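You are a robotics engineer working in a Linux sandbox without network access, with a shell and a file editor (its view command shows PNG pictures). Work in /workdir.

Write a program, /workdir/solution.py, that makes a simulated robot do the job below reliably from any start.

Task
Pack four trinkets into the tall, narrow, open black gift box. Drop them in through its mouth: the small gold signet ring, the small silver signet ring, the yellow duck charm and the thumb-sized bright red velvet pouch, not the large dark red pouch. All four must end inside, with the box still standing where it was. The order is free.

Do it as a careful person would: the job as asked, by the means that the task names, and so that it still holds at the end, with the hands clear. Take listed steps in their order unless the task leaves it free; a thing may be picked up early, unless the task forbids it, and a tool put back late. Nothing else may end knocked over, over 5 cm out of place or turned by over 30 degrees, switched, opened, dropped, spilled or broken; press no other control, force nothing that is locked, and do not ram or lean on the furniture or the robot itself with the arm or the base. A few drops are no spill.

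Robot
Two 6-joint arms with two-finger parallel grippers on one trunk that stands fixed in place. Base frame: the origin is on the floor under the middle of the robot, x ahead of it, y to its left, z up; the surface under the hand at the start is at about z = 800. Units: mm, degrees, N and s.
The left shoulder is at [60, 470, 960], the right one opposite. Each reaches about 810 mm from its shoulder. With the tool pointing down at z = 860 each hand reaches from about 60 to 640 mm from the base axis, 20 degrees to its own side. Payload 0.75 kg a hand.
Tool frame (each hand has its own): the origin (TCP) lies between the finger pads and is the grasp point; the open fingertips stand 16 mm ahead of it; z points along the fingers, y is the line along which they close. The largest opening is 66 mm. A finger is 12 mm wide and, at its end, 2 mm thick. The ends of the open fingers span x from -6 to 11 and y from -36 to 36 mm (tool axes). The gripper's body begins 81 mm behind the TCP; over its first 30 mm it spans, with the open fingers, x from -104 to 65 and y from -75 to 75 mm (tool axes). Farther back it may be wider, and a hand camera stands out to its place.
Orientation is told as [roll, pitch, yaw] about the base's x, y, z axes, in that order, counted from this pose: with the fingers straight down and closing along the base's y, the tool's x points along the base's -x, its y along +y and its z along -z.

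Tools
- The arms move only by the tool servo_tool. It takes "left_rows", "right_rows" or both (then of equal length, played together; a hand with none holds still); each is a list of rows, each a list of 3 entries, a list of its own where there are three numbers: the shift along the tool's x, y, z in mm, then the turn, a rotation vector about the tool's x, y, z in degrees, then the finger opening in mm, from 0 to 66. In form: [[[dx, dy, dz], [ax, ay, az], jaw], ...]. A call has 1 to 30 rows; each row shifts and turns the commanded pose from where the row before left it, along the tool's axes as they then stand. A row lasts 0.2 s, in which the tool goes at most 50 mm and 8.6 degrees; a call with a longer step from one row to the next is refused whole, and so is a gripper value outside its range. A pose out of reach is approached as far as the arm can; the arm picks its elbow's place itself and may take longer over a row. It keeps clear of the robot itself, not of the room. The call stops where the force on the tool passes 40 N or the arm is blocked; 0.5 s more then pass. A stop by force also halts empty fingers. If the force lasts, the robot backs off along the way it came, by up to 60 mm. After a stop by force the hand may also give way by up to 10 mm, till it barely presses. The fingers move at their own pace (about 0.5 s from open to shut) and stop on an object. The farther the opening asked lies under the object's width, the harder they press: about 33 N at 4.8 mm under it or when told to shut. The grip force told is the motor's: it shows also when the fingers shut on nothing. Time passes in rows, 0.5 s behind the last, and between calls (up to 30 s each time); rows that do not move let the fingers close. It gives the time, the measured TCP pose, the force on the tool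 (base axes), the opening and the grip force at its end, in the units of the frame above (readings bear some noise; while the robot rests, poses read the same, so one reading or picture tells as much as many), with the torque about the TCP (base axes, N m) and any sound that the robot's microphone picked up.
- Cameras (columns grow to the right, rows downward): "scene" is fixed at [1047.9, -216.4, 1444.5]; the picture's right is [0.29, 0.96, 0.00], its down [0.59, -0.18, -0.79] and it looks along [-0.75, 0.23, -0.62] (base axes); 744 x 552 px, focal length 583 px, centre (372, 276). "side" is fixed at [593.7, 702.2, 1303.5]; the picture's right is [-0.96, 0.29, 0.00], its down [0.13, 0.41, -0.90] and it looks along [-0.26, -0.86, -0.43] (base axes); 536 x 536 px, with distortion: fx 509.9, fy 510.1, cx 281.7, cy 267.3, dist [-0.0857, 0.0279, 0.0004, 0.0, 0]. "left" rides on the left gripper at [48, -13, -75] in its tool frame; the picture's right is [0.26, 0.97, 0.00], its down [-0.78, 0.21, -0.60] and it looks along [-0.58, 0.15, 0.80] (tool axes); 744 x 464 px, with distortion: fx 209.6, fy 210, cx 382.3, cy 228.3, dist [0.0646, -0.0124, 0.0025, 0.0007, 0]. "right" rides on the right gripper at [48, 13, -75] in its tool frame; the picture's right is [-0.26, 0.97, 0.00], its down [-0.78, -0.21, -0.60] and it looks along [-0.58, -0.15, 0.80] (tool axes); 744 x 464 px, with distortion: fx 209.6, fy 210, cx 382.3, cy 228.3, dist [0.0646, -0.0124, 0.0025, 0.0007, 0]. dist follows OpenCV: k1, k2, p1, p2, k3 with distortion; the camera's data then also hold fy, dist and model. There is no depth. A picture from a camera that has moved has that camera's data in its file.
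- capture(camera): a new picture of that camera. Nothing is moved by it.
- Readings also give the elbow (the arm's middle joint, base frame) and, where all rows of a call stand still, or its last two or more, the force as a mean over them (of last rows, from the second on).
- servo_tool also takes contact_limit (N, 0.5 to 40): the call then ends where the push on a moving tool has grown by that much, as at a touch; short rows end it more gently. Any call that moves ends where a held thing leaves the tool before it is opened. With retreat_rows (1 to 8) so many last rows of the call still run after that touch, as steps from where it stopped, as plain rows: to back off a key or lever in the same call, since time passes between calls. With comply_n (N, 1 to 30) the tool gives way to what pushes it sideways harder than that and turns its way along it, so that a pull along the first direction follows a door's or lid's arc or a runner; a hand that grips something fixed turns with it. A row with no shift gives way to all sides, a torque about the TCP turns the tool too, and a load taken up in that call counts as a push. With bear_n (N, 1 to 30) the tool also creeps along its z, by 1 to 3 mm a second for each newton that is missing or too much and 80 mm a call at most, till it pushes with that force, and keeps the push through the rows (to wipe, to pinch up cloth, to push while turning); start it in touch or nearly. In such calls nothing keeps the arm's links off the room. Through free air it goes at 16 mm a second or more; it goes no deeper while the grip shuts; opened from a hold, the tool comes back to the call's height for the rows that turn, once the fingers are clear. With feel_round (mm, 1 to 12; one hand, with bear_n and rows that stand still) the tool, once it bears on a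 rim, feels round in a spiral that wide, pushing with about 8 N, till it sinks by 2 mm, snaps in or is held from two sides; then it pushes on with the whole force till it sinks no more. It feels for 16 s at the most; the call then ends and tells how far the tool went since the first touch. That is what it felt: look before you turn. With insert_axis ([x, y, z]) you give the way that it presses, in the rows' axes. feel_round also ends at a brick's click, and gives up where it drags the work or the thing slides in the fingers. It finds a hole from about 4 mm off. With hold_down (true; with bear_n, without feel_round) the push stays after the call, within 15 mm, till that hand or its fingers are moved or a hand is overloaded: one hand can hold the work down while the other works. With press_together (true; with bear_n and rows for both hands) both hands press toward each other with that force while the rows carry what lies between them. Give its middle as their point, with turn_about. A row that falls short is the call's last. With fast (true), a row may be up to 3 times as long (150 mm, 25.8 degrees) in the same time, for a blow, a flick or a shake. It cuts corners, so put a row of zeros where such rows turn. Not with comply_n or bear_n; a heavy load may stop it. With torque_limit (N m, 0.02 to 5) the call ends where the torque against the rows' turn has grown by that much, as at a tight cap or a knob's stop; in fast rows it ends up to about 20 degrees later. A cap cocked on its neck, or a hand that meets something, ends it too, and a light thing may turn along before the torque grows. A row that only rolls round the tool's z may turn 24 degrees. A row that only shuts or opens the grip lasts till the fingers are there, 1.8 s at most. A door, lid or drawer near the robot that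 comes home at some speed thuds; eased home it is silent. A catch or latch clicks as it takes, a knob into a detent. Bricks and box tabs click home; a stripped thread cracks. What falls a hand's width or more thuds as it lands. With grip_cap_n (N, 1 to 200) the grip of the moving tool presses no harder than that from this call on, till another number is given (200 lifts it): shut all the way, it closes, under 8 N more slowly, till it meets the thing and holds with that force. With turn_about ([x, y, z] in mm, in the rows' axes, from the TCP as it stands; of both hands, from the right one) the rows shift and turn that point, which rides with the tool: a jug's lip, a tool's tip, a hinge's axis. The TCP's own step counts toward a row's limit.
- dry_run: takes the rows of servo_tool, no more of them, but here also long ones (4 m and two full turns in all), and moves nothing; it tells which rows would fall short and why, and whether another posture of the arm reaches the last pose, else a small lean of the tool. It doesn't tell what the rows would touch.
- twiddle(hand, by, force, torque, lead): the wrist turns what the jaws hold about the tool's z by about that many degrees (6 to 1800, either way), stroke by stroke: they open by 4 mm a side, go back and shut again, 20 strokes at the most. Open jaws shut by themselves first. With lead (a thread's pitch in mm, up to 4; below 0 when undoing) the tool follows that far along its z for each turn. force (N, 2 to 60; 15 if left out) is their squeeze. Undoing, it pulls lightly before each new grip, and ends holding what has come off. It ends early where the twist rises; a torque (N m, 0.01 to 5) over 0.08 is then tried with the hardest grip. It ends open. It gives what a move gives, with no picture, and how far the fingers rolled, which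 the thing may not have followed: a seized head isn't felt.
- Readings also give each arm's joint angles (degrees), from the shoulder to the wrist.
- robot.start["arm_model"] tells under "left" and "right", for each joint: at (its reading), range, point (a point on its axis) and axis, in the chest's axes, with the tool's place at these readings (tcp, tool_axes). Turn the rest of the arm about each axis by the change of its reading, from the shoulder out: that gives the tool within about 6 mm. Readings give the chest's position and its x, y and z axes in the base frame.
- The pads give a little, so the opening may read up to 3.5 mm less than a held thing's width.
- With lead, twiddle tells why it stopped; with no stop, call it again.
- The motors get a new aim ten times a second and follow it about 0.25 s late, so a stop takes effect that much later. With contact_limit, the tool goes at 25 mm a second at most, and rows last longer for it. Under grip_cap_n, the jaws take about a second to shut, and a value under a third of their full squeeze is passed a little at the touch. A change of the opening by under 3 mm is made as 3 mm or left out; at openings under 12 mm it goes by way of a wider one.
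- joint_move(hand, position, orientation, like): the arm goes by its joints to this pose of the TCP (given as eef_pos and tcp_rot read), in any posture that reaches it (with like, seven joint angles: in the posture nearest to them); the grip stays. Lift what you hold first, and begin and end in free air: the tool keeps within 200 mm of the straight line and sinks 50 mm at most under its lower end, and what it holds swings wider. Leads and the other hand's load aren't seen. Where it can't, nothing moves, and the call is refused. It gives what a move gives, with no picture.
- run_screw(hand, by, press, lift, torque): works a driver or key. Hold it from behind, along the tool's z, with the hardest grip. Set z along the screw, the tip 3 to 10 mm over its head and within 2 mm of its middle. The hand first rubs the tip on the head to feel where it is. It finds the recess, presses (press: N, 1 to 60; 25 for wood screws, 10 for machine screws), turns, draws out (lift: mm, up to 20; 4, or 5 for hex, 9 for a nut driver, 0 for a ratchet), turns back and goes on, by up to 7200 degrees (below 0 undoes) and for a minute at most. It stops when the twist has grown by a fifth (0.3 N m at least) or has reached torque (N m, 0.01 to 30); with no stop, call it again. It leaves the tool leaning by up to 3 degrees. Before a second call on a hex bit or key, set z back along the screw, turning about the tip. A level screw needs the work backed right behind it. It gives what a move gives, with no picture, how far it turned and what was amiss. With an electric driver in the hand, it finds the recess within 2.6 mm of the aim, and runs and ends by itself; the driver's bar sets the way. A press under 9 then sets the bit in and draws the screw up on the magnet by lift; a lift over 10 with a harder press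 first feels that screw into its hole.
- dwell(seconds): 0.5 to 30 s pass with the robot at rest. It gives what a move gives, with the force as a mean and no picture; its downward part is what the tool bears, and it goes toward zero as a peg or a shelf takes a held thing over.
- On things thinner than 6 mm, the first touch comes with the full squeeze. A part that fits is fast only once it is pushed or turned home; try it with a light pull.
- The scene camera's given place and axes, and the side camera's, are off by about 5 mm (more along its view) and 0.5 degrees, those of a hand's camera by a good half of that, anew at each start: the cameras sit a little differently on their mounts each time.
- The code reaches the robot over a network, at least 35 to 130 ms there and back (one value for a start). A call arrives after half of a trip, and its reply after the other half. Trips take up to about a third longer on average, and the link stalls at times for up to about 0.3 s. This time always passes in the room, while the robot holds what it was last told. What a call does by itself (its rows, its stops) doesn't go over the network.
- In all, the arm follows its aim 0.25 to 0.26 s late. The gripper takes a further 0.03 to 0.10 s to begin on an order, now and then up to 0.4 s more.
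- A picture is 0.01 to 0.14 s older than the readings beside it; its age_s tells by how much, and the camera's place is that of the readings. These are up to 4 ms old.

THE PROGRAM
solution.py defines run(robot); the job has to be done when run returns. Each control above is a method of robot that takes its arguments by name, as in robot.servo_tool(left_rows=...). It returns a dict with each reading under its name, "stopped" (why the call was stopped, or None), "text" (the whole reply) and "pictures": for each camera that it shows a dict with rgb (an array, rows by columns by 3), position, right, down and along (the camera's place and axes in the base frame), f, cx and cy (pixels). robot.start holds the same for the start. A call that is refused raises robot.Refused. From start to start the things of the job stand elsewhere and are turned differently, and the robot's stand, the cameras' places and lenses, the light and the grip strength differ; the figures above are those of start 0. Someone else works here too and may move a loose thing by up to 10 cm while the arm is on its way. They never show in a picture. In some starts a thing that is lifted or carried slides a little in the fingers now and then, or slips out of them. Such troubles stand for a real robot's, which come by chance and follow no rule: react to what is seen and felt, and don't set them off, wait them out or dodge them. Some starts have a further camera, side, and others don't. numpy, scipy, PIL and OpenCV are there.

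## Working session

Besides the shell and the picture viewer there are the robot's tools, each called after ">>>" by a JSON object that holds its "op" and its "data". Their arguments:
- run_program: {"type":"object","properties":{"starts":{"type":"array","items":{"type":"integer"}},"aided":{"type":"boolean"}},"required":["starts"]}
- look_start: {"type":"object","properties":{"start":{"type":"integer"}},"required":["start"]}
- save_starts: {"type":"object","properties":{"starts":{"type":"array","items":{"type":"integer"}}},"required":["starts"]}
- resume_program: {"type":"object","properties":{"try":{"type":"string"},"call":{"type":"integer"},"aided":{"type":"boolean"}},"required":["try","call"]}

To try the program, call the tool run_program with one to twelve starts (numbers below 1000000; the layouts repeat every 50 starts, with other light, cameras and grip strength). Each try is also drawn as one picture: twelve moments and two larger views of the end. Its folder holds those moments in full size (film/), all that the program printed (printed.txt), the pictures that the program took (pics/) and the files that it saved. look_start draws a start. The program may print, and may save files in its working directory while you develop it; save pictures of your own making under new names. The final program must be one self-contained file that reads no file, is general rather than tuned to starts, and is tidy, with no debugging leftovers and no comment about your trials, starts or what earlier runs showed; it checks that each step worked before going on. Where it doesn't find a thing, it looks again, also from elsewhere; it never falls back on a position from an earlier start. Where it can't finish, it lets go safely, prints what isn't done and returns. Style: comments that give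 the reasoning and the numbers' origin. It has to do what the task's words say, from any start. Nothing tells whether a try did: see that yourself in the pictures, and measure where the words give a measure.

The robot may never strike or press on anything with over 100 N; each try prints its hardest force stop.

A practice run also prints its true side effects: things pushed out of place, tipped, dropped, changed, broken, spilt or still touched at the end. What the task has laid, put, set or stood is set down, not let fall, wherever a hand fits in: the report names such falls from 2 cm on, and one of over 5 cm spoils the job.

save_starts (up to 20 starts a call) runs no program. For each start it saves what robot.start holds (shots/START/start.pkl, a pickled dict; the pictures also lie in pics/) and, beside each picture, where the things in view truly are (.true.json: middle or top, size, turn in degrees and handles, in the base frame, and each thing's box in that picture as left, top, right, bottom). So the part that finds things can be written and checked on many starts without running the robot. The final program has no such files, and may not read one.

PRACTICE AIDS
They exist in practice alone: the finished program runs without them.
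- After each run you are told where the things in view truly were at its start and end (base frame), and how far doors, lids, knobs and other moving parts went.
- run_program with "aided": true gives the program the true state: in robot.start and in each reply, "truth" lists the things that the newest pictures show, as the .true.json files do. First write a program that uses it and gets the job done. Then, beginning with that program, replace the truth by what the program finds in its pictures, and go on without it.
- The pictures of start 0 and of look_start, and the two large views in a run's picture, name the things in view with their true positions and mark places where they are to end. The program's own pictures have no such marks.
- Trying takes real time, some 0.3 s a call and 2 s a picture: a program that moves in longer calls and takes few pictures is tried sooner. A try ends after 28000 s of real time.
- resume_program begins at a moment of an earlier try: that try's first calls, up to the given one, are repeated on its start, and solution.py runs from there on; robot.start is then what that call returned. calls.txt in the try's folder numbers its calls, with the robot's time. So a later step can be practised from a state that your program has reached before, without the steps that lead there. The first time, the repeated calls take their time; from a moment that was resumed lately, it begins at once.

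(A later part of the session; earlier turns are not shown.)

```bash
cd /workdir && cat parts/p3_kin.py parts/p4_belief.py parts/p5_arm.py
```

```text
# ---------------------------------------------------------------- kinematics

class Linkage:
    """One arm as waist, shoulder, elbow, forearm roll, wrist and tool roll, in degrees.

    All six at zero stand the arm straight up; shoulder, elbow and wrist bend it outward.
    """

    def __init__(self, start, hand):
        model = start["arm_model"][hand]
        points = np.array(model["point"], float)
        self.shoulder = start["chest position"] + points[1] @ np.array(start["chest axes"])
        self.upper = np.linalg.norm(points[3] - points[1])
        self.fore = np.linalg.norm(points[5] - points[3])
        self.hand = np.linalg.norm(model["tcp"] - points[5])

    def pose(self, joints):
        waist, shoulder, elbow, roll, wrist, spin = joints
        upper = turn([0, 0, waist]) @ turn([0, shoulder, 0])
        fore = upper @ turn([0, elbow, 0])
        axes = fore @ turn([0, 0, roll]) @ turn([0, wrist, 0]) @ turn([0, 0, spin])
        return self.shoulder + self.upper * upper[:, 2] + self.fore * fore[:, 2] + self.hand * axes[:, 2], axes

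    def reach(self, place, axes):
        """Distance of the wrist from the shoulder."""
        return np.linalg.norm(place - self.hand * axes[:, 2] - self.shoulder)

    def joints(self, place, axes):
        """The elbow-up posture for a pose; beyond reach, the stretched one."""
        to_wrist = place - self.hand * axes[:, 2] - self.shoulder
        level = np.hypot(to_wrist[0], to_wrist[1])
        bend = (to_wrist @ to_wrist - self.upper ** 2 - self.fore ** 2) / (2 * self.upper * self.fore)
        elbow = np.arccos(np.clip(bend, -1, 1))
        shoulder = np.arctan2(level, to_wrist[2]) - np.arctan2(
            self.fore * np.sin(elbow), self.upper + self.fore * np.cos(elbow))
        waist, shoulder, elbow = np.degrees([np.arctan2(to_wrist[1], to_wrist[0]), shoulder, elbow])
        rest = (turn([0, 0, waist]) @ turn([0, shoulder + elbow, 0])).T @ axes
        roll, wrist, spin = np.degrees([np.arctan2(rest[1, 2], rest[0, 2]), np.arccos(np.clip(rest[2, 2], -1, 1)),
                                        np.arctan2(rest[2, 1], -rest[2, 0])])
        return np.array([waist, shoulder, elbow, roll, wrist, spin])


# ---------------------------------------------------------------- estimation

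class Belief:
    """Kalman filter over named groups of unknowns: errors of arms and cameras, places of things."""

    def __init__(self):
        self.mean, self.cov, self.where = np.zeros(0), np.zeros((0, 0)), {}

    def __getitem__(self, name):
        return self.mean[self.where[name]]

    def reset(self, name, value, sigma):
        """Starts a group anew, with no ties to the others."""
        if name not in self.where:
            self.where[name] = len(self.mean) + np.arange(len(sigma))
            self.mean, self.cov = np.pad(self.mean, (0, len(sigma))), np.pad(self.cov, (0, len(sigma)))
        at = self.where[name]
        self.mean[at] = value
        self.cov[at, :] = self.cov[:, at] = 0
        self.loosen(name, sigma)

    def loosen(self, name, sigma):
        self.cov[self.where[name], self.where[name]] += np.square(sigma)

    def fuse(self, names, misfit, gate):
        """Takes in a measurement unless its chi-square passes gate; tells whether it did.

        misfit() gives its residuals, in standard deviations, at the present mean.
        """
        prior = self.mean.copy()
        for _ in range(3):
            now = misfit()
            slope = np.zeros((len(now), len(prior)))
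            for i in np.concatenate([self.where[name] for name in names]):
                self.mean[i] += 0.01
                slope[:, i] = (misfit() - now) / 0.01
                self.mean[i] -= 0.01
            wanted = slope @ (self.mean - prior) - now
            noise = np.ones(len(now))
            for _ in range(4):
                gain = np.linalg.solve(slope @ self.cov @ slope.T + np.diag(noise), slope @ self.cov).T
                step = gain @ wanted
                # Cauchy weights: a stray edge point counts for little.
                noise = 1 + (slope @ step - wanted) ** 2
            self.mean = prior + step
        if step @ np.linalg.solve(self.cov, step) + 2 * np.percentile(noise - 1, 70) > gate:
            self.mean = prior
            return False
        self.cov = self.cov - gain @ slope @ self.cov
        self.cov = (self.cov + self.cov.T) / 2
        return True


# ---------------------------------------------------------------- arms

class Setback(Exception):
    """A step did not work; the thing in question is tried anew."""


class Arm:
    """Brings the joints to given readings, and knows from the belief where the tool then truly is."""

    # Half the band in which friction holds each joint, in degrees (measured with small steps).
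    SLACK = np.array([0.12, 1.15, 0.37, 0.1, 0.25, 0.1])
    # For less than this a joint is not turned back: crossing the band is less exact than that.
    TURN_BACK = np.array([0.1, 0.5, 0.3, 0.3, 0.3, 0.5])

    def __init__(self, robot, hand, belief):
        self.robot, self.hand, self.belief = robot, hand, belief
        self.links = Linkage(robot.start, hand)
        self.side = np.sign(self.links.shoulder[1])
        self.read(robot.start)
        self.jaw = 66.0
        self.aim, self.sag, self.way = self.joints.copy(), np.zeros(6), np.zeros(6)
        self.parked = False
        # Errors of the six joint readings, and of the shoulder's place and lean.
        belief.reset(hand, 0, [1.5, 1.2, 1.5, 3.5, 2.0, 3.5, 4, 4, 4, 0.5, 0.5])

    def read(self, reply):
        self.joints = self.links.joints(*tool_pose(reply, self.hand))
        self.opening = reply[self.hand + "_opening"]

    def pose(self, joints=None):
        """The tool's true place and axes at these readings, or at the present ones."""
        error = self.belief[self.hand]
        place, axes = self.links.pose((self.joints if joints is None else joints) + error[:6])
        lean, shoulder = turn([error[9], error[10], 0]), self.links.shoulder
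        return shoulder + error[6:9] + lean @ (place - shoulder), lean @ axes

    def solve(self, place, axes):
        """The readings at which the tool truly has this pose."""
        error = self.belief[self.hand]
        lean, shoulder = turn([error[9], error[10], 0]), self.links.shoulder
        return self.links.joints(shoulder + (place - shoulder - error[6:9]) @ lean, lean.T @ axes) - error[:6]

    def play(self, rows, **options):
        reply = self.robot.servo_tool(**{self.hand + "_rows": rows}, **options)
        self.read(reply)
        return reply

    def rows(self, aims):
        poses = [self.links.pose(aim) for aim in aims]
        return [[((place - before) @ was).tolist(), turn_between(was, axes).tolist(), self.jaw]
                for (before, was), (place, axes) in zip(poses, poses[1:])]

    def go(self, place, axes, pace=25.0, learn=True):
        """Moves joint by joint in step, at pace mm a row; tells whether nothing cut it short.

        Each joint is aimed past its goal by what it lagged last time, and one that
        turns back first crosses its friction band, so that all start together.
        """
        goal = self.solve(place, axes)
        needed = ((goal - self.joints) * self.way > 0) | (abs(goal - self.joints) > self.TURN_BACK)
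        way = np.where(needed, np.sign(goal - self.joints), self.way)
        first = self.aim + (way - self.way) * self.SLACK
        last = np.where(needed, goal + self.sag + way * self.SLACK, self.aim)
        trial = np.array([row[:2] for row in self.rows(np.linspace(first, last, 9))])
        count = int(np.ceil(8 * (np.linalg.norm(trial, axis=2) / [pace, 7.0]).max())) + 1
        rows = self.rows([self.aim, *np.linspace(first, last, count + 1)])
        self.aim, self.way, self.parked = last, way, False
        for begin in range(0, len(rows), 27):
            reply = self.play(rows[begin:begin + 27] + self.rest(2))
            if reply["stopped"] or "out of reach" in reply["text"]:
                self.aim = self.joints + self.sag + way * self.SLACK
                return False
        if learn:
            self.sag = self.aim - self.joints - way * self.SLACK
        return True

    def ease(self, place, axes):
        """Goes in ever shorter legs, so that each makes good what the one before missed."""
        for share in (0.55, 0.7, 1.0):
            here = self.pose()[0]
            self.go(here + share * (place - here), axes, 10)

    def rest(self, count):
        return [[[0, 0, 0], [0, 0, 0], self.jaw]] * count

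    def set_jaw(self, jaw):
        self.jaw = float(np.clip(jaw, 0, 66))
        self.play(self.rest(6), grip_cap_n=GRIP)

    def holds(self):
        return self.jaw == 0 and self.opening > 1.5

    def park(self):
        """To its own side and high up, out of the other arm's way, looking at the bench."""
        if self.parked:
            return
        place, yaw, lean = np.array([330.0, 330.0 * self.side, 1080.0]), -35.0 * self.side, 15.0
        axes = hand_axes(yaw, lean)
        self.go(place, axes)
        # joint_move takes an absolute pose, which makes the dead-reckoned aim exact again.
        self.aim = self.links.joints(place, axes)
        self.read(self.robot.joint_move(hand=self.hand, position=place.tolist(), orientation=[0, -lean, yaw]))
        self.way, self.sag, self.parked = np.zeros(6), self.aim - self.joints, True
```

```bash
cd /workdir && cat parts/p6_world.py parts/p7_plan.py
```

```text
# ---------------------------------------------------------------- what is where

class Thing:
    """state is 'lost', 'lying', 'held' or 'packed'; seen_in is the last view that showed it."""

    def __init__(self, name, kind):
        self.name, self.kind = name, kind
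        self.state, self.seen_in, self.sighting = "lost", None, None
        self.tries, self.load, self.left_at = 0, None, None


def finger_edges(opening, side):
    """Points on the fingertips' outline as the hand camera sees it, their edges' run, a point within."""
    edges = (([7.2, 0, 16], [-2, 0, 16]), ([-2, 0, 16], [-9.4, 1.9, -6]), ([7.2, 3.4, 16], [13.5, 7.2, -6]))
    rows = [np.array([np.add(begin, part * np.subtract(end, begin)) for part in (share, share + 0.01)]
                     + [[2.5, 4, 6]]) for begin, end in edges for share in (0.2, 0.4, 0.6, 0.8)]
    return (np.array(rows) + [0, opening / 2, 0]).transpose(1, 0, 2) * [1, side, 1]


class World:
    """Follows the things through all pictures, and calibrates arms and cameras on them."""

    # Chi-square beyond which a sighting is not the thing at its known place: about 4.5 sigma.
    GATE = 22.0
    # A thing may be moved by 100 mm; the rest is for the cameras' errors.
    ROAM = 135.0

    def __init__(self, robot):
        self.robot, self.belief = robot, Belief()
        self.arms = {hand: Arm(robot, hand, self.belief) for hand in HANDS}
        pictures = robot.start["pictures"]
        self.fixed = [camera for camera in pictures if camera not in HANDS]
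        self.lenses = {camera: Lens(picture) for camera, picture in pictures.items()}
        self.mounts, self.latest, self.phantoms = {}, {}, []
        for camera, picture in pictures.items():
            place, axes = camera_pose(picture)
            if camera in HANDS:
                tcp, tool = tool_pose(robot.start, camera)
                self.mounts[camera] = (place - tcp) @ tool, tool.T @ axes
                self.belief.reset(camera + " camera", 0, [3, 3, 5, 0.4, 0.4, 0.4])
            else:
                self.mounts[camera] = place, axes
                self.belief.reset(camera + " camera", 0, [6, 6, 10, 0.6, 0.6, 0.6])
        self.box = Thing("box", "box")
        self.trinkets = [Thing("first ring", "ring"), Thing("second ring", "ring"),
                         Thing("duck", "duck"), Thing("pouch", "pouch")]

    def spot(self, thing):
        return self.belief[thing.name][:3]

    def adopt(self, thing, spot):
        self.belief.reset(thing.name, np.r_[spot, 0][:4], VAGUE[thing.kind])
        thing.state = "lying"

    def lose(self, thing, near):
        thing.state, thing.left_at = "lost", np.array(near)

    def aim(self, view):
        """Gives a view its camera's pose as now believed."""
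        error, (place, axes) = self.belief[view.camera + " camera"], self.mounts[view.camera]
        view.place, view.axes = place + axes @ error[:3], axes @ turn(error[3:])
        if view.camera in HANDS:
            view.tcp, view.tool = self.arms[view.camera].pose(view.joints)
            view.place, view.axes = view.tcp + view.tool @ view.place, view.tool @ view.axes
        return view

    def look(self, camera, picture=None):
        """Takes a picture and learns from all that it shows."""
        picture = picture or self.robot.capture(camera=camera)["pictures"][camera]
        view = View(camera, self.lenses[camera], picture["rgb"])
        if camera in HANDS:
            arm, (place, axes), (offset, tilt) = self.arms[camera], camera_pose(picture), self.mounts[camera]
            view.joints = arm.links.joints(place - axes @ tilt.T @ offset, axes @ tilt.T)
            if camera in self.latest:
                # The joints' errors change a little with the posture.
                moved = np.linalg.norm(view.joints - self.latest[camera].joints)
                self.belief.loosen(camera, np.r_[np.full(6, 0.02 + 0.025 * np.sqrt(moved)), np.zeros(5)])
            self.mask_hand(self.aim(view), arm)
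        self.aim(view).sort_colours()
        for kind in ("box", "pouch", "duck", "ring"):
            self.follow(view, [thing for thing in [self.box] + self.trinkets
                               if thing.kind == kind and thing.state in ("lost", "lying")])
        self.latest[camera] = view
        return view

    def fit_finger(self, view, opening, side):
        """A fingertip's outline shows how the camera sits on the hand."""
        tip = finger_edges(opening, side)
        # The mount's error of up to 10 mm is 20 pixels at the fingertips.
        found, normals, pixels = view.dark_edges(*view.hand_pixel(tip), 3, 20)

        def misfit():
            return ((self.aim(view).hand_pixel(tip[0]) - pixels) * normals).sum(1)[found] / 1.2

        # Against a dark background an edge goes missing, and the rest would mislead.
        if found.reshape(3, 4).sum(1).min() >= 3:
            self.belief.fuse([view.camera + " camera"], misfit, self.GATE)
        self.aim(view)

    def mask_hand(self, view, arm):
        """Hides the fingers and what they hold; empty ones first serve to fit the mount."""
        if arm.jaw == 0:
            view.hide(view.hand_pixel([2.6, 0, 8] + 24 * np.r_[np.eye(3), -np.eye(3)]), 12)
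        else:
            view.sort_colours()
            for side in (-1, 1):
                self.fit_finger(view, arm.opening, side)
        for side in (-1, 1):
            sections = finger_outline(arm.opening, side)
            for front, back in zip(sections, sections[1:]):
                view.hide(view.hand_pixel(np.linspace(front, back, 6)), 6)

    def follow(self, view, things):
        """Matches a view's sightings with the things of one kind."""
        if not things:
            return
        sightings = [s for s in self.search(view, things)
                     if not any(kind == things[0].kind and apart(s.spot, spot) < 30 for kind, spot in self.phantoms)]
        for thing in things:
            if thing.state == "lying" and sightings:
                nearest = min(sightings, key=lambda s: apart(s.spot, self.spot(thing)))
                if self.fuse(view, thing, nearest):
                    sightings.remove(nearest)
        for thing in things:
            if thing.seen_in is view or (thing.state == "lying" and not self.looks_bare(view, thing)):
                continue
            others = [self.spot(other) for other in things if other is not thing and other.state == "lying"]
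            free = [s for s in sightings if s.merit > SURE[thing.kind]
                    and all(apart(s.spot, spot) > 25 for spot in others)
                    and (thing.state == "lost" or apart(s.spot, self.spot(thing)) < self.ROAM)]
            if free:
                best = max(free, key=lambda s: s.merit)
                sightings.remove(best)
                self.adopt(thing, best.spot)
                self.fuse(view, thing, best)

    def search(self, view, things):
        kind, lost = things[0].kind, any(thing.state == "lost" for thing in things)
        whole = np.mean(ZONE, axis=1), np.diff(ZONE)[:, 0] / 2
        if kind == "box":
            if lost:
                box = view.camera in self.fixed and view.box(*whole, range(0, 90, 9))
            else:
                known = self.belief["box"]
                box = view.box_near(known) or view.box(known, [self.ROAM] * 2, known[3] + np.arange(-45, 45, 9))
            return [box] if box else []
        if kind == "ring":
            # Below 0.6 pixels per mm the band is too thin to tell from specks.
            return [ring for ring in view.rings(*whole, [0.87, 1.0, 1.15]) if view.scale(ring.spot) > 0.5]
        return view.blobs(kind)

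    def fuse(self, view, thing, sighting):
        def misfit():
            points = placed(thing.kind, self.belief[thing.name], sighting.points)
            return ((self.aim(view).pixel(points) - sighting.pixels) * sighting.normals).sum(1) / sighting.noise

        names = [thing.name, view.camera + " camera"] + [view.camera] * (view.camera in HANDS)
        fits = self.belief.fuse(names, misfit, self.GATE)
        self.aim(view)
        if fits:
            thing.seen_in, thing.sighting = view, sighting
        return fits

    def looks_bare(self, view, thing):
        """Whether the view shows the bench, and clearly enough, where the thing should be."""
        spot = self.spot(thing)
        if thing.kind == "box":
            points = placed("box", self.belief["box"], BOX_FRAME * (BOX_SIZE - 4) + BOX_SIZE * UP)
            return view.share(view.bench & ~view.dark & ~view.hidden, view.pixel(points)).mean() > 0.1
        if view.scale(spot) < 0.55:
            return False
        if thing.kind == "ring":
            bare, crossed, _, _ = view.band(spot, RING_RADIUS)
            return bare.sum() > 15 and crossed.sum() < 7
        return view.share(view.bench & ~view.hidden, view.pixel(spot + 4 * SPOKES)).mean() > 0.7

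    def touched_bench(self, arm):
        self.belief.fuse([arm.hand], lambda: np.array([lowest_tip(*arm.pose()) - TABLE]), self.GATE)

    def clutter(self, centre, views, spare=24):
        """A function that tells how far points are from any room near centre not seen to be empty.

        Room is empty where some view sees the bench through it.
        """
        step = 6.0
        corner = np.array([centre[0] - 186, centre[1] - 186, TABLE + 9])
        cells = corner + step * np.moveaxis(np.mgrid[:63, :63, :13], 0, -1)
        empty = np.zeros(cells.shape[:3], bool)
        for view in views:
            self.aim(view)
            clear = cv2.morphologyEx(np.uint8(view.bench), cv2.MORPH_CLOSE, disc(3 * view.scale(centre)))
            empty |= view.share((clear > 0) & ~view.hidden, view.pixel(cells)) > 0.5
        empty |= np.linalg.norm((cells - centre)[..., :2], axis=-1) < spare
        # What stands on the bench reaches down to it.
        full = np.logical_and.accumulate(~empty, axis=2)
        distance = ndimage.distance_transform_edt(~np.pad(full, ((0, 0), (0, 0), (0, 6))), step)
        return lambda points: ndimage.map_coordinates(distance, ((points - corner) / step).T, order=1, cval=50.0).T


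# ---------------------------------------------------------------- choosing poses

def hand_axes(yaw, lean):
    """Fingers level with each other, leaning from straight down toward yaw, away from the camera."""
    return turn([0, 0, yaw]) @ turn([0, -lean, 0]) @ np.diag([-1.0, 1.0, -1.0])


def block(*spans):
    """Points on the faces of a block, 13 mm apart at most."""
    grid = np.stack(np.meshgrid(*(np.linspace(a, b, int((b - a) / 13) + 2) for a, b in spans)), -1)
    grid = grid.reshape(-1, 3)
    return grid[((grid == grid.min(0)) | (grid == grid.max(0))).any(1)]


# Rail, hand camera, the housing opposite it, and wrist, in tool axes.
BODY = np.concatenate([block((-30, 36), (-75, 75), (-110, -81)), block((36, 65), (-25, 25), (-110, -72)),
                       block((-104, -30), (-25, 25), (-140, -97)), block((-35, 35), (-35, 35), (-200, -110))])
# The face of a fingertip.
PAD = np.array([[2.6 + across * (4.6 + 0.34 * back), 0, 16 - back]
                for back in np.arange(0.0, 25.0) for across in np.linspace(-1, 1, 11)])
ORIENTATIONS = [(lean, hand_axes(yaw, lean)) for yaw in range(-180, 180, 10) for lean in range(-45, 60, 4)]


def finger_points(opening):
    sections = np.concatenate([finger_outline(opening, side) for side in (-1, 1)], axis=1)
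    return np.concatenate([np.linspace(a, b, 11 if i == 0 else 3).reshape(-1, 3)
                           for i, (a, b) in enumerate(zip(sections, sections[1:]))])


def lowest_tip(place, axes):
    return place[2] + (PAD @ axes[2]).min()


def way_out(axes):
    """The way in and out, per mm of height. It leans half as much as the hand, which keeps its end in view."""
    return (UP - axes[:, 2]) / (1 - axes[2, 2])


def grip_place(kind, spot, axes, height=0.0):
    """The TCP for a grip, or height above it on the way in.

    The part of the pads that is level with the thing's widest girth is centred on it.
    """
    pad = PAD @ axes.T
    table = pad[:, 2].min() - TIP_LIFT[kind]
    level = pad[abs(pad[:, 2] - table - GIRTH[kind]) < 2.5].mean(0)
    return np.array([spot[0] - level[0], spot[1] - level[1], TABLE - table]) + way_out(axes) * height


def drop_place(box, load, axes, height):
    """The TCP that has the load (tool axes) over the box's middle, the tips height above the rim."""
    return np.r_[(box[:3] - axes @ load)[:2], TABLE + BOX_HEIGHT + height - (PAD @ axes.T)[:, 2].min()]


def off_box(box, points, hollow):
    """Distance of points from the box, or from its 2 mm walls."""
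    local = abs((points - box[:3]) @ turn([0, 0, box[3]]))
    outside = np.linalg.norm(np.maximum(local[..., :2] - BOX_HALF, 0), axis=-1)
    inside = np.maximum(BOX_HALF - 2 - local[..., :2].max(-1), 0) * hollow
    return np.hypot(outside + inside, np.maximum(points[..., 2] - TABLE - BOX_HEIGHT, 0))


def strain(joints):
    """Cost of a posture: infinite near the joints' ends, and rising as the arm stretches."""
    _, shoulder, elbow, roll, wrist, spin = joints
    if not (-25 < shoulder < 76 and 26 < elbow < 135 and abs(roll) < 100 and 14 < wrist < 118 and abs(spin) < 165):
        return np.inf
    return (max(0, 45 - elbow) / 12) ** 2 + (max(0, 30 - wrist) / 12) ** 2 + (roll / 60) ** 2 + (spin / 110) ** 2


def cheapest(options, extra):
    """The (cost, option) that is cheapest once the costly extra(option) is added."""
    best = np.inf, None
    for cost, option in sorted(options, key=lambda pair: pair[0]):
        if cost >= best[0]:
            break
        cost += extra(option)
        if cost < best[0]:
            best = cost, option
    return best


def plan_grip(arm, kind, spot, box, clutter, across=lambda axes: 0.0):
    """(cost, axes) of the best grip at spot; across(axes) adds a cost of the closing line's own."""
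    hand = np.concatenate([finger_points(JAW[kind]), BODY])

    def crowding(axes):
        places = np.array([grip_place(kind, spot, axes, height) for height in (0, 25, 50)])
        points = places[:, None] + hand @ axes.T
        room, above = off_box(box, points, False).min(), points[0, -len(BODY):, 2].min() - TABLE
        if room < 5 or above < 8 or strain(arm.solve(grip_place(kind, spot, axes, HOVER), axes)) == np.inf:
            return np.inf
        return (max(0, 22 - room) / 5) ** 2 + (max(0, 20 - clutter(points).min()) / 5) ** 2 + (max(0, 25 - above) / 8) ** 2

    return cheapest([(strain(arm.solve(grip_place(kind, spot, axes), axes)) + (lean / 25) ** 2 + across(axes), axes)
                     for lean, axes in ORIENTATIONS], crowding)


def plan_view(arm, spot):
    """(place, axes) from which the hand camera sees spot clear of the fingers, 230 mm away; or None."""
    toward = spot - arm.links.shoulder
    for lean in range(10, 60, 5):
        axes = hand_axes(np.degrees(np.arctan2(toward[1], toward[0])), lean)
        place = np.r_[spot[:2], TABLE] - axes @ [30, 0, 150]
        place[2] = max(place[2], TABLE + HOVER + 10)
        if strain(arm.solve(place, axes)) < np.inf:
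            return place, axes
    return None


def plan_drop(arm, box, load, gripped):
    """(cost, axes) of the best pose over the box; it keeps the load about as level as it was gripped."""
    def overhead(axes):
        return 0 if strain(arm.solve(drop_place(box, load, axes, OVER_RIM), axes)) < np.inf else np.inf

    return cheapest([(strain(arm.solve(drop_place(box, load, axes, 0), axes)) + (lean / 30) ** 2
                      + 2 * np.sum((axes[2] - gripped[2]) ** 2), axes) for lean, axes in ORIENTATIONS], overhead)
```

```bash
cd /workdir && cat parts/p8_job.py; cat dev/hooks.py; cat tools/asm.py; ls; ls tools; ls runs 2>/dev/null
```

```text
# ---------------------------------------------------------------- the job

class Job:
    """Finds, picks and drops one trinket after another, and tries again where a step fails."""

    TRIES = 6

    def __init__(self, robot):
        self.world = World(robot)
        self.arms = list(self.world.arms.values())
        for camera in self.world.fixed + list(HANDS):
            self.world.look(camera, robot.start["pictures"][camera])

    @property
    def box(self):
        return self.world.belief["box"]

    def open_work(self):
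        return [thing for thing in self.world.trinkets if thing.state != "packed" and thing.tries < self.TRIES]

    def pack(self):
        self.overview()
        while self.open_work():
            thing = min(self.open_work(), key=lambda thing: (thing.state == "lost", thing.tries))
            thing.tries += 1
            try:
                self.deliver(thing)
            except Setback as setback:
                print(f"{thing.name}: {setback}")
            for arm in self.arms:
                self.rise(arm)
            if not self.open_work():
                # A last look over the bench would show anything that jumped out again.
                self.overview()

    def overview(self):
        """Takes both arms out of the way and looks with every camera."""
        for arm in sorted(self.arms, key=lambda arm: -arm.pose()[0][1] * arm.side):
            arm.park()
        for camera in self.world.fixed + list(HANDS):
            self.world.look(camera)

    def give_way(self, arm):
        for other in self.arms:
            if other is not arm:
                other.park()

    def rise(self, arm):
        """Back up the way in, to the height at which the hand passes over everything near."""
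        place, axes = arm.pose()
        missing = TABLE + HOVER - lowest_tip(place, axes)
        if missing > 25:
            arm.go(place + way_out(axes) * missing, axes, 15)

    def search(self, thing):
        """Looks for a lost thing from afar, then with a hand camera over one place after another."""
        world = self.world
        self.overview()
        places = [np.array([x, y, TABLE]) for x in (290, 450, 600) for y in (-280, -95, 95, 280)]
        if thing.seen_in:
            places.sort(key=lambda place: apart(place, thing.left_at))
            places.insert(0, thing.left_at)
        for place in places:
            if thing.state != "lost":
                return
            arm = min(self.arms, key=lambda arm: apart(arm.links.shoulder, place))
            pose = plan_view(arm, place)
            if pose:
                self.give_way(arm)
                arm.jaw = 66.0
                arm.go(*pose)
                world.look(arm.hand)
        if thing.state == "lost":
            raise Setback(f"the {thing.name} is nowhere to be seen")

    def deliver(self, thing):
        world = self.world
        for wanted in (world.box, thing):
            if wanted.state == "lost":
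                self.search(wanted)
        arm, axes, direct = self.choose(thing)
        self.give_way(arm)
        axes = self.pick(arm, thing, axes)
        origin = world.spot(thing)
        try:
            self.rise(arm)
            self.check_hold(arm, thing)
            if direct:
                self.drop(arm, thing, axes)
            else:
                self.set_down(arm, thing, *self.relay_spot(arm, thing, axes))
        finally:
            if thing.state == "held":
                self.rise(arm)
                self.set_down(arm, thing, origin, axes)

    def choose(self, thing):
        """(arm, grip axes, whether that arm also reaches the box) for the easiest way."""
        spot = self.world.spot(thing)
        clutter = self.world.clutter(spot, self.world.latest.values())
        ways = []
        for arm in self.arms:
            cost, axes = plan_grip(arm, thing.kind, spot, self.box, clutter)
            if axes is not None:
                onward, _ = plan_drop(arm, self.box, (spot - grip_place(thing.kind, spot, axes)) @ axes, axes)
                ways.append((cost + min(onward, RELAY_COST), arm, axes, onward < RELAY_COST))
        if not ways:
            raise Setback("no arm can grip it there")
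        return min(ways, key=lambda way: way[0])[1:]

    def descend(self, arm, target, axes, stations, check):
        """Down a line, target(height), with check() at each station; goes on only when in line."""
        for height, leeway in stations:
            for _ in range(4):
                arm.ease(target(height), axes)
                check(height)
                place = arm.pose()[0]
                above = place[2] - target(0)[2]
                if apart(place, target(above)) < leeway and above < height + 2 * leeway:
                    break
            else:
                raise Setback("the hand does not get in line")

    def pick(self, arm, thing, axes):
        """Ends with the thing in the fingers, still on the bench; gives the grip's axes."""
        world, kind = self.world, thing.kind
        views, spot = list(world.latest.values()), world.spot(thing)

        def target(height):
            return grip_place(kind, world.spot(thing), axes, height)

        def check(height):
            views.append(world.look(arm.hand))
            if apart(world.spot(thing), spot) > 10 + height / 4:
                raise Setback("it has been moved")
            if thing.seen_in is views[-1]:
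                return
            if world.looks_bare(views[-1], thing) and height <= 100:
                world.lose(thing, spot)
                raise Setback("it is gone from its place")
            if height == 50 and not any(thing.seen_in is view for view in views[-4:]):
                world.lose(thing, spot)
                world.phantoms.append((kind, spot))
                raise Setback("what lies there looks otherwise from near")

        arm.jaw = JAW[kind]
        arm.go(target(HOVER), axes)
        check(HOVER)
        spot = world.spot(thing)
        _, axes = plan_grip(arm, kind, spot, self.box, world.clutter(spot, views))
        if axes is None:
            raise Setback("no room for a grip")
        arm.go(target(HOVER - 20), axes)
        self.descend(arm, target, axes, ((100, 6), (50, 4)), check)
        for _ in range(3):
            self.descend(arm, target, axes, ((14, 2.5),), check)
            # A ring's band is only 4 mm high, so the fingertips go right down on the bench.
            self.sink(arm, target, axes, -10 if kind == "ring" else 0)
            check(0)
            place = arm.pose()[0]
            if abs((place - target(0)) @ np.cross(axes[:, 1], UP)) < 3:
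                break
            arm.go(target(25), axes, 10)
        arm.set_jaw(0)
        if not arm.holds():
            arm.set_jaw(JAW[kind])
            raise Setback("the fingers shut on nothing")
        place, gripped = arm.pose()
        thing.state, thing.load = "held", (world.spot(thing) - place) @ gripped * [1, 0, 1]
        return axes

    def sink(self, arm, target, axes, deepest):
        """Down to the height deepest in steps of 2.5 mm, or till the fingertips rest on the bench.

        They do when they stay 3 mm behind, a push of 2 to 5 N; where the bench is not
        expected yet it takes 6 mm, since a sticking joint lags too.
        """
        arm.go(target(8), axes, 5)
        tip = lowest_tip(*arm.pose())
        for height in np.arange(5.0, deepest - 1, -2.5):
            arm.go(target(height), axes, 5, learn=False)
            before, tip = tip, lowest_tip(*arm.pose())
            lag = tip - lowest_tip(target(height), axes)
            if before - tip < 1 and lag > np.clip(tip - TABLE + 1, 3, 6):
                self.world.touched_bench(arm)
                return

    def check_hold(self, arm, thing):
        if not arm.holds():
            place = arm.pose()[0]
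            arm.set_jaw(66)
            self.world.lose(thing, place)
            self.world.look(arm.hand)
            raise Setback("it slipped out of the fingers")

    def drop(self, arm, thing, gripped):
        world = self.world
        for _ in range(3):
            box = self.box
            _, axes = plan_drop(arm, box, thing.load, gripped)
            if axes is None:
                raise Setback("the box is out of this arm's reach")
            arm.go(drop_place(box, thing.load, axes, OVER_RIM), axes, 20)
            self.check_hold(arm, thing)
            views = [world.look(arm.hand)]
            if world.box.seen_in is not views[0]:
                for camera in world.fixed:
                    world.look(camera)
            if apart(self.box, box) < 20:
                break

        def target(height):
            return drop_place(self.box, thing.load, axes, height)

        def check(_):
            self.check_hold(arm, thing)
            views.append(world.look(arm.hand))
            gone = world.box.seen_in is not views[-1] and world.looks_bare(views[-1], world.box)
            if gone or apart(self.box, box) > 25 or not any(world.box.seen_in is view for view in views):
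                raise Setback("the box is not under the hand")

        # The tips go 2 mm into the mouth; a leaning finger would meet the rim, so it stays higher.
        self.descend(arm, target, axes, ((25, 4), (8 * abs(axes[2, 0]) - 2, 4)), check)
        arm.set_jaw(arm.opening + 10)
        thing.state = "packed"
        arm.go(target(OVER_RIM), axes, 12)
        world.look(arm.hand)

    def relay_spot(self, arm, thing, gripped):
        """(spot, axes) to stand the thing on bare bench, as upright as it was, for the other arm."""
        world, other = self.world, next(other for other in self.arms if other is not arm)
        middle = np.array([420.0, 0.0, world.spot(thing)[2]])
        clutter = world.clutter(middle, world.latest.values(), spare=0)
        spots = [middle + [x, y, 0] for x in range(-140, 141, 20) for y in range(-140, 141, 20)]
        neighbours = [world.spot(each) for each in [world.box] + world.trinkets if each.state == "lying"]
        spots = [spot for spot in spots if all(apart(spot, near) > 100 for near in neighbours)
                 and clutter(spot[None] * [1, 1, 0] + (TABLE + 10) * UP)[0] > 45]
        for spot in sorted(spots, key=lambda spot: apart(spot, middle))[:40]:
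            cost, axes = plan_grip(arm, thing.kind, spot, self.box, clutter,
                                   lambda axes: 0 if np.allclose(axes[2], gripped[2]) else np.inf)
            if cost + plan_grip(other, thing.kind, spot, self.box, clutter)[0] < RELAY_COST:
                return spot, axes
        raise Setback("no free place to hand it over")

    def set_down(self, arm, thing, spot, axes):
        def target(height):
            return grip_place(thing.kind, spot, axes, height)

        arm.go(target(HOVER), axes, 20)
        for height in (100, 50, 14):
            self.check_hold(arm, thing)
            self.world.look(arm.hand)
            arm.ease(target(height), axes)
        self.sink(arm, target, axes, -2.5)
        arm.set_jaw(JAW[thing.kind])
        self.world.adopt(thing, spot)


def run(robot):
    job = Job(robot)
    job.pack()
    missing = [thing.name for thing in job.world.trinkets if thing.state != "packed"]
    print("Not in the box: " + ", ".join(missing) if missing else "All four trinkets are in the box.")


# ======== development hooks (not part of the final file)
import pickle as _pk, time as _time
np.set_printoptions(precision=1, suppress=True, linewidth=220)
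_KIND={'signet ring':'ring','duck charm':'duck','velvet bead pouch':'pouch','tall gift box':'box'}
_LOG=[]; _EV=[]; _N=[0]
_TXT=[]; _P=print
def _print(*a): _TXT.append(' '.join(map(str,a)))
def print(*a): _print('>>',*a); _P(*a)
class _Spy:
    def __init__(s, robot): s._r=robot; s.start=robot.start; s.Refused=robot.Refused; s.truth=robot.start.get('truth')
    def __getattr__(s, name):
        f=getattr(s._r,name)
        def call(**k):
            r=f(**k); _N[0]+=1
            e={a:b for a,b in r.items() if a!='pictures'}
            e['pictures']={c:{a:b for a,b in p.items() if a!='rgb'} for c,p in (r.get('pictures') or {}).items()}
            _LOG.append((name,k,e))
            if r.get('truth'): s.truth=r['truth']
            if name!='capture':
                extra=[l for l in r['text'].split('\n') if not l.startswith(('left','right','chest','clock','truth'))]
                if r.get('stopped') or extra: print('   !!',_N[0],name,r.get('stopped'),extra)
            return r
        return call
_look=World.look
def _look2(w,camera,picture=None):
    _EV.append(('look',_N[0],camera,{h:(a.jaw,a.opening) for h,a in w.arms.items()},{t.name:t.state for t in w.trinkets},w.robot.truth))
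    t0=_time.process_time(); v=_look(w,camera,picture); s=''
    for t in [w.box]+w.trinkets:
        if t.seen_in is v:
            s+=f' {t.name.replace(" ring","")}{w.belief[t.name][:2]}'
            tr=[x for x in (w.robot.truth or []) if _KIND.get(x['name'])==t.kind]
            if tr: s+='e%.1f'%min(apart(x['centre'],w.spot(t)) for x in tr)
    _print(f' look {_N[0]:3d} {camera:5s} {_time.process_time()-t0:.1f}s',s)
    return v
World.look=_look2
_go=Arm.go
def _go2(a,place,axes,*r,**k):
    q0=a.joints.copy(); ok=_go(a,place,axes,*r,**k); _EV.append(('go',_N[0],a.hand,q0,a.joints.copy(),a.aim.copy(),a.way.copy(),ok)); p,R=a.pose(); e=_LOG[-1][2]
    _print(f' go   {_N[0]:3d} {a.hand:5s} to',place,'err',p-place,'tip %.1f'%((PAD@R.T)[:,2].min()+p[2]-800),'q',a.joints.round(),'sag',a.sag,'F',np.round(e[a.hand+'_wrist_force']),'op',a.opening)
    return ok
Arm.go=_go2
_sj=Arm.set_jaw
def _sj2(a,j):
    _sj(a,j); e=_LOG[-1][2]; p,R=a.pose(); _print(f' jaw  {_N[0]:3d} {a.hand} {j:.1f} ->',a.opening,e[a.hand+'_gripper_force'],'at',p,'t',e['clock'])
Arm.set_jaw=_sj2
_pg=plan_grip
def plan_grip(arm,kind,*r,**k):
    t0=_time.process_time(); c,ax=_pg(arm,kind,*r,**k)
    _print(f' plan_grip {arm.hand} {kind} cost {c:.1f}', '' if ax is None else 'yaw %.0f lean %.0f'%(np.degrees(np.arctan2(-ax[0,1],ax[1,1])),np.degrees(np.arcsin(-ax[2,0]))),f'{_time.process_time()-t0:.1f}s'); return c,ax
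_pd=plan_drop
def plan_drop(arm,*r,**k):
    c,ax=_pd(arm,*r,**k)
    _print(f' plan_drop {arm.hand} cost {c:.1f}', '' if ax is None else 'yaw %.0f lean %.0f'%(np.degrees(np.arctan2(-ax[0,1],ax[1,1])),np.degrees(np.arcsin(-ax[2,0])))); return c,ax
_run=run
def run(robot):
    try: _run(_Spy(robot))
    finally:
        open('trace.txt','w').write('\n'.join(_TXT))
        st={a:b for a,b in robot.start.items()}
        _pk.dump((st,_LOG,_EV),open('log.pkl','wb'))
import glob,types,sys
def source(dev=False): return ''.join(open(f).read() for f in sorted(glob.glob('/workdir/parts/p*.py')))+(open('/workdir/dev/hooks.py').read() if dev else '')
def module(dev=False):
    open('/tmp/sol_asm.py','w').write(source(dev))
    m=types.ModuleType('sol'); m.__file__='/tmp/sol_asm.py'; exec(compile(source(dev),'/tmp/sol_asm.py','exec'),m.__dict__); return m
if __name__=='__main__': open('/workdir/solution.py','w').write(source('dev' in sys.argv))
dev
parts
pics
runs
shots
solution.py
start0
tools
view
asm.py
calib_fit.py
calib_obs.py
crops.py
data.py
ed.py
fit_fingers.py
kin.py
ls_truth.py
probe_head.py
pv.py
replay.py
sheet.py
t_box.py
t_fing.py
t_fixed.py
t_plan.py
t_rings.py
t_size.py
t_slack.py
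t_start.py
t_tip.py
tr.py
003_start0
004_start35
005_start0
005_start26
005_start9
006_start1
007_start0
008_start1
008_start10
008_start14
008_start18
008_start2
008_start34
```

```bash
cd /workdir && cat tools/t_start.py tools/data.py tools/replay.py tools/pv.py tools/tr.py tools/ed.py; python3 tools/t_start.py 2>&1 | tail -50; nproc
```

```text
import sys,time,pickle,glob,json; sys.path[:0]=['/workdir/tools']
import numpy as np, asm; S=asm.module()
np.set_printoptions(precision=1,suppress=True,linewidth=200)
KIND={'signet ring':'ring','duck charm':'duck','velvet bead pouch':'pouch','tall gift box':'box'}
def truth(s):
    th={}
    for f in glob.glob(f'/workdir/shots/{s}/pics/*.true.json'):
        for t in json.load(open(f))['things']:
            if t['name'] in KIND: th[tuple(t['centre'])]=t
    return list(th.values())
class R:
    def __init__(s,n): s.start=pickle.load(open(f'/workdir/shots/{n}/start.pkl','rb'))
if __name__=='__main__':
  for s in (map(int,sys.argv[1:]) if sys.argv[1:] else range(40)):
    t0=time.time(); j=S.Job(R(s)); w=j.world; T=truth(s); msg=''
    for t in [w.box]+w.trinkets:
        if t.state=='lost': msg+=f' {t.name} LOST'; continue
        msg+=' %s %.0f(%s)'%(t.name[:5],min(S.apart(x['centre'],w.spot(t)) for x in T if KIND[x['name']]==t.kind),t.seen_in.camera[:2])
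    print(s,'%.1fs'%(time.time()-t0),msg,w.belief['left'][:6],w.belief['right'][:6])
import sys,pickle,glob,json,os; sys.path.insert(0,'/workdir/tools')
from kin import *
np.set_printoptions(precision=2,suppress=True,linewidth=200)
def load(run):
    L=pickle.load(open(run+'/log.pkl','rb'))
    fs=sorted(f for f in glob.glob(run+'/pics/*.png') if not os.path.basename(f).startswith('000'))
    caps=[r for r in L if r['tag']=='cap']
    assert len(fs)==len(caps),(len(fs),len(caps))
    for r,f in zip(caps,fs):
        r['file']=f; r['pic']=r['pictures'][r['cam']]
    return L,caps
def proj(pic,P):
    R=np.array([pic['right'],pic['down'],pic['along']]); X=(np.atleast_2d(P)-pic['position'])@R.T
    K=np.array([[pic['f'],0,pic['cx']],[0,pic.get('fy',pic['f']),pic['cy']],[0,0,1]])
    return cv2.projectPoints(X,np.zeros(3),np.zeros(3),K,np.array(pic.get('dist',np.zeros(5)),float))[0][:,0]
import sys; sys.path[:0]=['/workdir/tools']
from t_start import *
import cv2, pv
class Rb: pass
def replay(run,each):
    """feeds a run's pictures to a new World; each(world, view, n, truth things) after every look"""
    st,L,EV=pickle.load(open(run+'/log.pkl','rb')); F=pv.files(run); r=Rb(); r.start=st; w=S.World(r); known={}
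    for e in EV:
        if e[0]!='look': continue
        _,n,cam,jaws,states,_t=e
        first=n==0 and cam not in w.latest
        if first: pic=st['pictures'][cam]; tr=st.get('truth')
        else: n+=1; pic=dict(L[n-1][2]['pictures'][cam]); pic['rgb']=cv2.imread(F[n])[...,::-1]; tr=L[n-1][2].get('truth')
        for h,(jaw,op) in jaws.items(): w.arms[h].jaw,w.arms[h].opening=jaw,op
        for t in w.trinkets:
            s=states[t.name]
            if s in('held','packed'): t.state=s
            elif t.state in('held','packed'): t.state='lost'
        v=w.look(cam,pic); each(w,v,n,[t for t in tr or [] if t['name'] in KIND])
import sys,glob,pickle,os; sys.path.insert(0,'/workdir/tools'); from sheet import sheet
import cv2
def files(run):
    st,L,EV=pickle.load(open(run+'/log.pkl','rb'))
    fs=sorted(f for f in glob.glob(run+'/pics/*.png') if not os.path.basename(f).startswith('000'))
    ns=[i+1 for i,l in enumerate(L) if l[0]=='capture']
    return dict(zip(ns,fs))
if __name__=='__main__':
    # pv.py [full] run:n,n,n run:n
    full='full' in sys.argv; ims=[]
    for a in sys.argv[1:]:
        if ':' not in a: continue
        run,ns=a.split(':'); F=files('/workdir/runs/'+run)
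        for n in ns.split(','):
            im=cv2.imread(F[int(n)] if n.isdigit() else f'/workdir/runs/{run}/pics/000_{n}.png')
            if not full: im=im[20:330,190:570].copy() if im.shape[0]==464 else cv2.resize(im,(380,310),interpolation=cv2.INTER_AREA)
            cv2.putText(im,run+':'+n,(4,16),0,.55,(0,255,0),2); ims.append(im)
    sheet('/workdir/view/a.jpg',ims,cols=min(len(ims),2 if full else 4))
import sys,re
# compact trace: only the last go of each run of gos
L=open(sys.argv[1]+'/trace.txt').read().split('\n'); a=int(sys.argv[2]) if len(sys.argv)>2 else 0; b=int(sys.argv[3]) if len(sys.argv)>3 else 9999
n=0
for i,l in enumerate(L):
    m=re.match(r' (go|look|jaw) +(\d+)',l)
    if m: n=int(m.group(2))
    if not a<=n<=b: continue
    if l.startswith(' go') and i+1<len(L) and L[i+1].startswith(' go') and 'all' not in sys.argv: continue
    l=re.sub(r' +',' ',l); l=re.sub(r' sag \[.*?\] F \[.*?\]','',l) if 'all' not in sys.argv else l
    if l.startswith(' look'): l=re.sub(r' \d\.\ds','',l)
    print(l[:170])
def sub(p,*pairs):
    p='/workdir/'+p; s=open(p).read()
    for a,b in pairs:
        assert s.count(a)==1,(p,a,s.count(a)); s=s.replace(a,b)
    open(p,'w').write(s)
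0 1.3s  box 3(ri) first 1(ri) secon 6(sc) duck 3(le) pouch 5(ri) [ 0.4  0.1  0.4  1.3  0.7 -1.5] [ 0.6  0.5 -0.1 -2.3 -0.9 -5.8]
1 1.1s  box 4(ri) first 5(le) secon 4(ri) duck 8(le) pouch 3(ri) [-1.1  0.4 -0.3  1.4 -0.4 -2.4] [ 0.  -0.2 -1.1  2.3 -0.8  3.8]
2 1.1s  box 3(le) first 3(le) secon 3(ri) duck 2(le) pouch 1(ri) [ 0.2 -0.1  0.1  2.3  0.8 -1.9] [ 0.7 -0.7 -0.9 -1.5 -0.6  0.4]
3 1.1s  box 3(ri) first 3(le) secon 3(ri) duck 2(le) pouch 1(ri) [ 0.3  0.  -0.  -1.6 -0.6 -1.3] [ 0.9 -0.1  0.1 -0.6 -0.  -0.8]
4 1.1s  box 236(sc) first 3(si) secon 4(ri) duck 3(le) pouch 6(ri) [ 0.1 -0.  -0.1 -1.9  0.   0.3] [ 0.5 -0.2 -0.6 -1.  -0.5 -1.3]
5 1.2s  box 3(ri) first 2(si) secon 4(le) duck 3(le) pouch 3(ri) [-0.2  0.  -0.1  0.3 -0.2  1.7] [ 1.4  0.1 -0.5 -0.7 -1.5 -3.3]
6 1.1s  box 4(si) first 6(ri) secon 5(si) duck 4(le) pouch 5(ri) [-0.   0.   0.  -0.4  0.   0.1] [-0.3 -0.1  0.1  1.1  0.2  1. ]
7 1.1s  box 5(si) first 7(ri) secon 5(ri) duck 5(le) pouch 5(ri) [ 1.1 -0.3  0.1 -3.   0.9 -1.4] [-0.2 -0.3  0.  -1.  -0.  -1.3]
8 1.1s  box 5(si) first 9(ri) secon 8(ri) duck 5(le) pouch 7(ri) [ 0.1  0.2 -0.1 -3.1 -0.6  1.3] [-0.6  0.   0.  -1.5  0.1  2.7]
9 1.1s  box 2(le) first 1(ri) secon 2(ri) duck 2(le) pouch 3(ri) [-0.7 -0.2 -0.4 -0.  -0.6  1.5] [ 0.5  0.1 -0.4 -3.9 -0.9 -1.2]
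10 1.1s  box 6(ri) first 7(ri) secon 5(ri) duck 5(le) pouch 6(ri) [ 0.3 -0.   0.4 -0.7  1.4 -1.1] [ 0.  -0.4 -0.2 -0.2  0.5  2.5]
11 1.2s  box 4(le) first 5(ri) secon 6(ri) duck 3(le) pouch 4(si) [-0.  -0.1  0.  -1.4  0.4  1.9] [ 0.1  0.1 -0.3 -1.3 -0.3 -0.5]
12 1.1s  box 2(ri) first 1(le) secon 1(ri) duck 1(le) pouch 2(ri) [ 0.3 -0.4 -0.2 -1.5  0.7 -3.1] [ 0.7  0.1  0.1  1.1 -0.7  1.3]
13 1.1s  box 3(si) first 2(le) secon 4(le) duck 4(le) pouch 3(ri) [-0.2 -0.2  0.1 -1.1  1.   0.9] [ 0.1  0.1  0.1  0.7  0.  -0.1]
14 1.1s  box 6(ri) first 31(ri) secon 33(ri) duck 6(le) pouch 8(si) [ 0.1  0.1 -0.  -1.3 -0.3 -1.3] [-0.6  0.8 -0.5  4.3 -3.2  5.5]
15 1.2s  box 5(le) first 3(ri) secon 5(ri) duck 5(le) pouch 4(ri) [ 0.3  0.1 -0.1 -1.8 -1.  -1.1] [ 0.1  0.3  0.3  0.2  0.2 -0.4]
16 1.1s  box 5(si) first 2(ri) secon 4(le) duck 4(le) pouch 4(ri) [-0.2 -0.2 -0.5  0.4 -1.1 -1. ] [-0.3 -0.1  0.4 -1.8  1.1  0.9]
17 1.1s  box 2(le) first 2(ri) secon 3(si) duck 2(le) pouch 3(ri) [-0.3 -0.2 -0.2  1.1 -0.1  1.2] [ 0.1 -0.3 -0.7  0.2 -1.1  0.2]
18 1.1s  box 15(le) first 5(ri) secon 4(ri) duck 2(le) pouch 4(ri) [ 1.9 -0.6 -0.1 -5.7  0.5 -3. ] [ 0.5  0.3  0.2 -2.6  0.4 -0.7]
19 1.1s  box 3(si) first 3(le) secon 4(ri) duck 3(si) pouch 5(ri) [ 1.  -0.2  0.  -0.8 -0.3 -3. ] [-0.2 -0.3 -0.2 -1.4  0.3  0.8]
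20 1.1s  box 2(le) first 1(ri) secon 1(ri) duck 2(si) pouch 3(ri) [-0.5 -1.1 -0.9  1.2  1.2  1.2] [ 0.7  0.3 -0.1 -2.8 -0.7 -4.7]
21 1.1s  box 1(si) first 3(le) secon 6(ri) duck 1(le) pouch 5(ri) [ 0.5 -0.3 -0.2 -3.1 -0.1  0.1] [ 0.5  0.  -0.   0.6 -0.2 -2.1]
22 1.1s  box 11(ri) first 7(ri) secon 6(sc) duck 7(le) pouch 3(ri) [ 1.4 -0.3  0.4  0.1  0.  -1.2] [-1.   0.2  0.  -2.9 -0.6 -5.2]
23 1.1s  box 8(ri) first 7(ri) secon 10(ri) duck 8(le) pouch 9(ri) [ 0.   0.3 -0.1  2.4 -0.5  1. ] [ 1.  -0.4  0.1  1.8 -2.  -2.7]
24 1.2s  box 2(si) first 4(le) secon 2(ri) duck 2(le) pouch 2(ri) [-0.4  0.2  0.3 -0.3  0.6  1.9] [ 0.3  0.1  0.2  1.2  0.3 -0.6]
25 1.2s  box 3(si) first 3(ri) secon 2(le) duck 2(le) pouch 2(ri) [ 0.5 -0.2 -0.1 -1.1  0.3  1.2] [ 0.4 -0.1  0.4  2.   1.3 -3. ]
26 1.1s  box 3(ri) first 7(le) secon 7(si) duck 5(le) pouch 5(si) [ 0.3 -0.1 -0.2  2.3 -0.2  0. ] [-0.2 -0.   0.4  1.1  0.9  2.7]
27 1.1s  box 3(ri) first 3(ri) secon 3(ri) duck 3(le) pouch 1(ri) [-0.6  0.2  0.2  1.7  0.3  2.2] [-0.2 -0.5 -0.2  1.4 -0.3  2.7]
28 1.2s  box 3(si) first 3(ri) secon 2(ri) duck 5(le) pouch 3(si) [-0.6 -0.3 -0.5  0.1 -0.4  2.9] [ 0.4 -0.3 -0.1  0.4  0.4 -2.2]
29 1.2s  box 6(ri) first 5(si) secon 4(ri) duck 4(le) pouch 4(ri) [ 0.3 -0.1  0.2 -5.4  0.4 -2.1] [ 0.6 -0.3 -0.2 -1.6  0.5 -2.2]
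30 1.1s  box 2(ri) first 4(ri) secon 5(ri) duck 1(le) pouch 1(ri) [-0.4  0.3 -0.4  2.6 -2.  -1.3] [-0.4 -0.  -0.5  3.  -1.6 -3.9]
31 1.2s  box 1(le) first 3(ri) secon 2(ri) duck 3(le) pouch 5(si) [-0.1 -0.  -0.1 -0.5 -0.6 -1.3] [ 0.  -0.4 -0.4  2.2 -0.1  1.5]
32 1.1s  box 3(si) first 4(ri) secon 1(sc) duck 2(le) pouch 4(ri) [-0.3 -0.3 -0.4 -1.7 -0.2  0.2] [ 0.2  0.1  0.5 -0.4  1.5 -2.6]
33 1.1s  box 1(si) first 2(ri) secon 3(ri) duck 4(le) pouch 2(ri) [ 0.3  0.1 -0.   0.1  0.4  1. ] [-0.8 -0.   0.2  0.6  0.8 -1. ]
34 1.1s  box 8(ri) first 9(le) secon 7(ri) duck 12(le) pouch 8(si) [-0.4  0.6  0.1  0.5 -0.8  1.5] [-1.2 -0.2  0.5 -2.5  1.7 -0.4]
35 1.1s  box 6(ri) first 6(ri) secon 8(ri) duck 5(le) pouch 7(ri) [ 0.3 -0.3 -0.7  1.7 -0.9 -0.4] [-0.3 -0.2  0.2 -0.2  0.5  3.6]
36 1.1s  box 3(ri) first 1(ri) secon 4(ri) duck 4(le) pouch 5(ri) [ 0.1  0.1  0.6 -0.7 -0.6 -2. ] [-0.5 -0.1 -0.2  4.3 -0.7  1.3]
37 1.1s  box 5(ri) first 7(si) secon 7(si) duck 6(le) pouch 5(ri) [-0.1  0.2  0.3 -0.9  0.3 -0. ] [ 0.3  0.1  0.2 -0.3  0.4 -0.4]
38 1.2s  box 4(ri) first 5(ri) secon 6(ri) duck 3(le) pouch 3(le) [-0.8 -0.  -0.3  2.3 -0.5  1.6] [-0.6 -0.3  0.1  2.7  0.7 -3.6]
39 1.1s  box 2(ri) first 3(le) secon 1(ri) duck 2(le) pouch 2(ri) [ 0.1  0.1 -0.4  0.1 -1.2 -0.4] [ 0.6  0.2 -0.4  1.4 -1.   1.2]
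2
```

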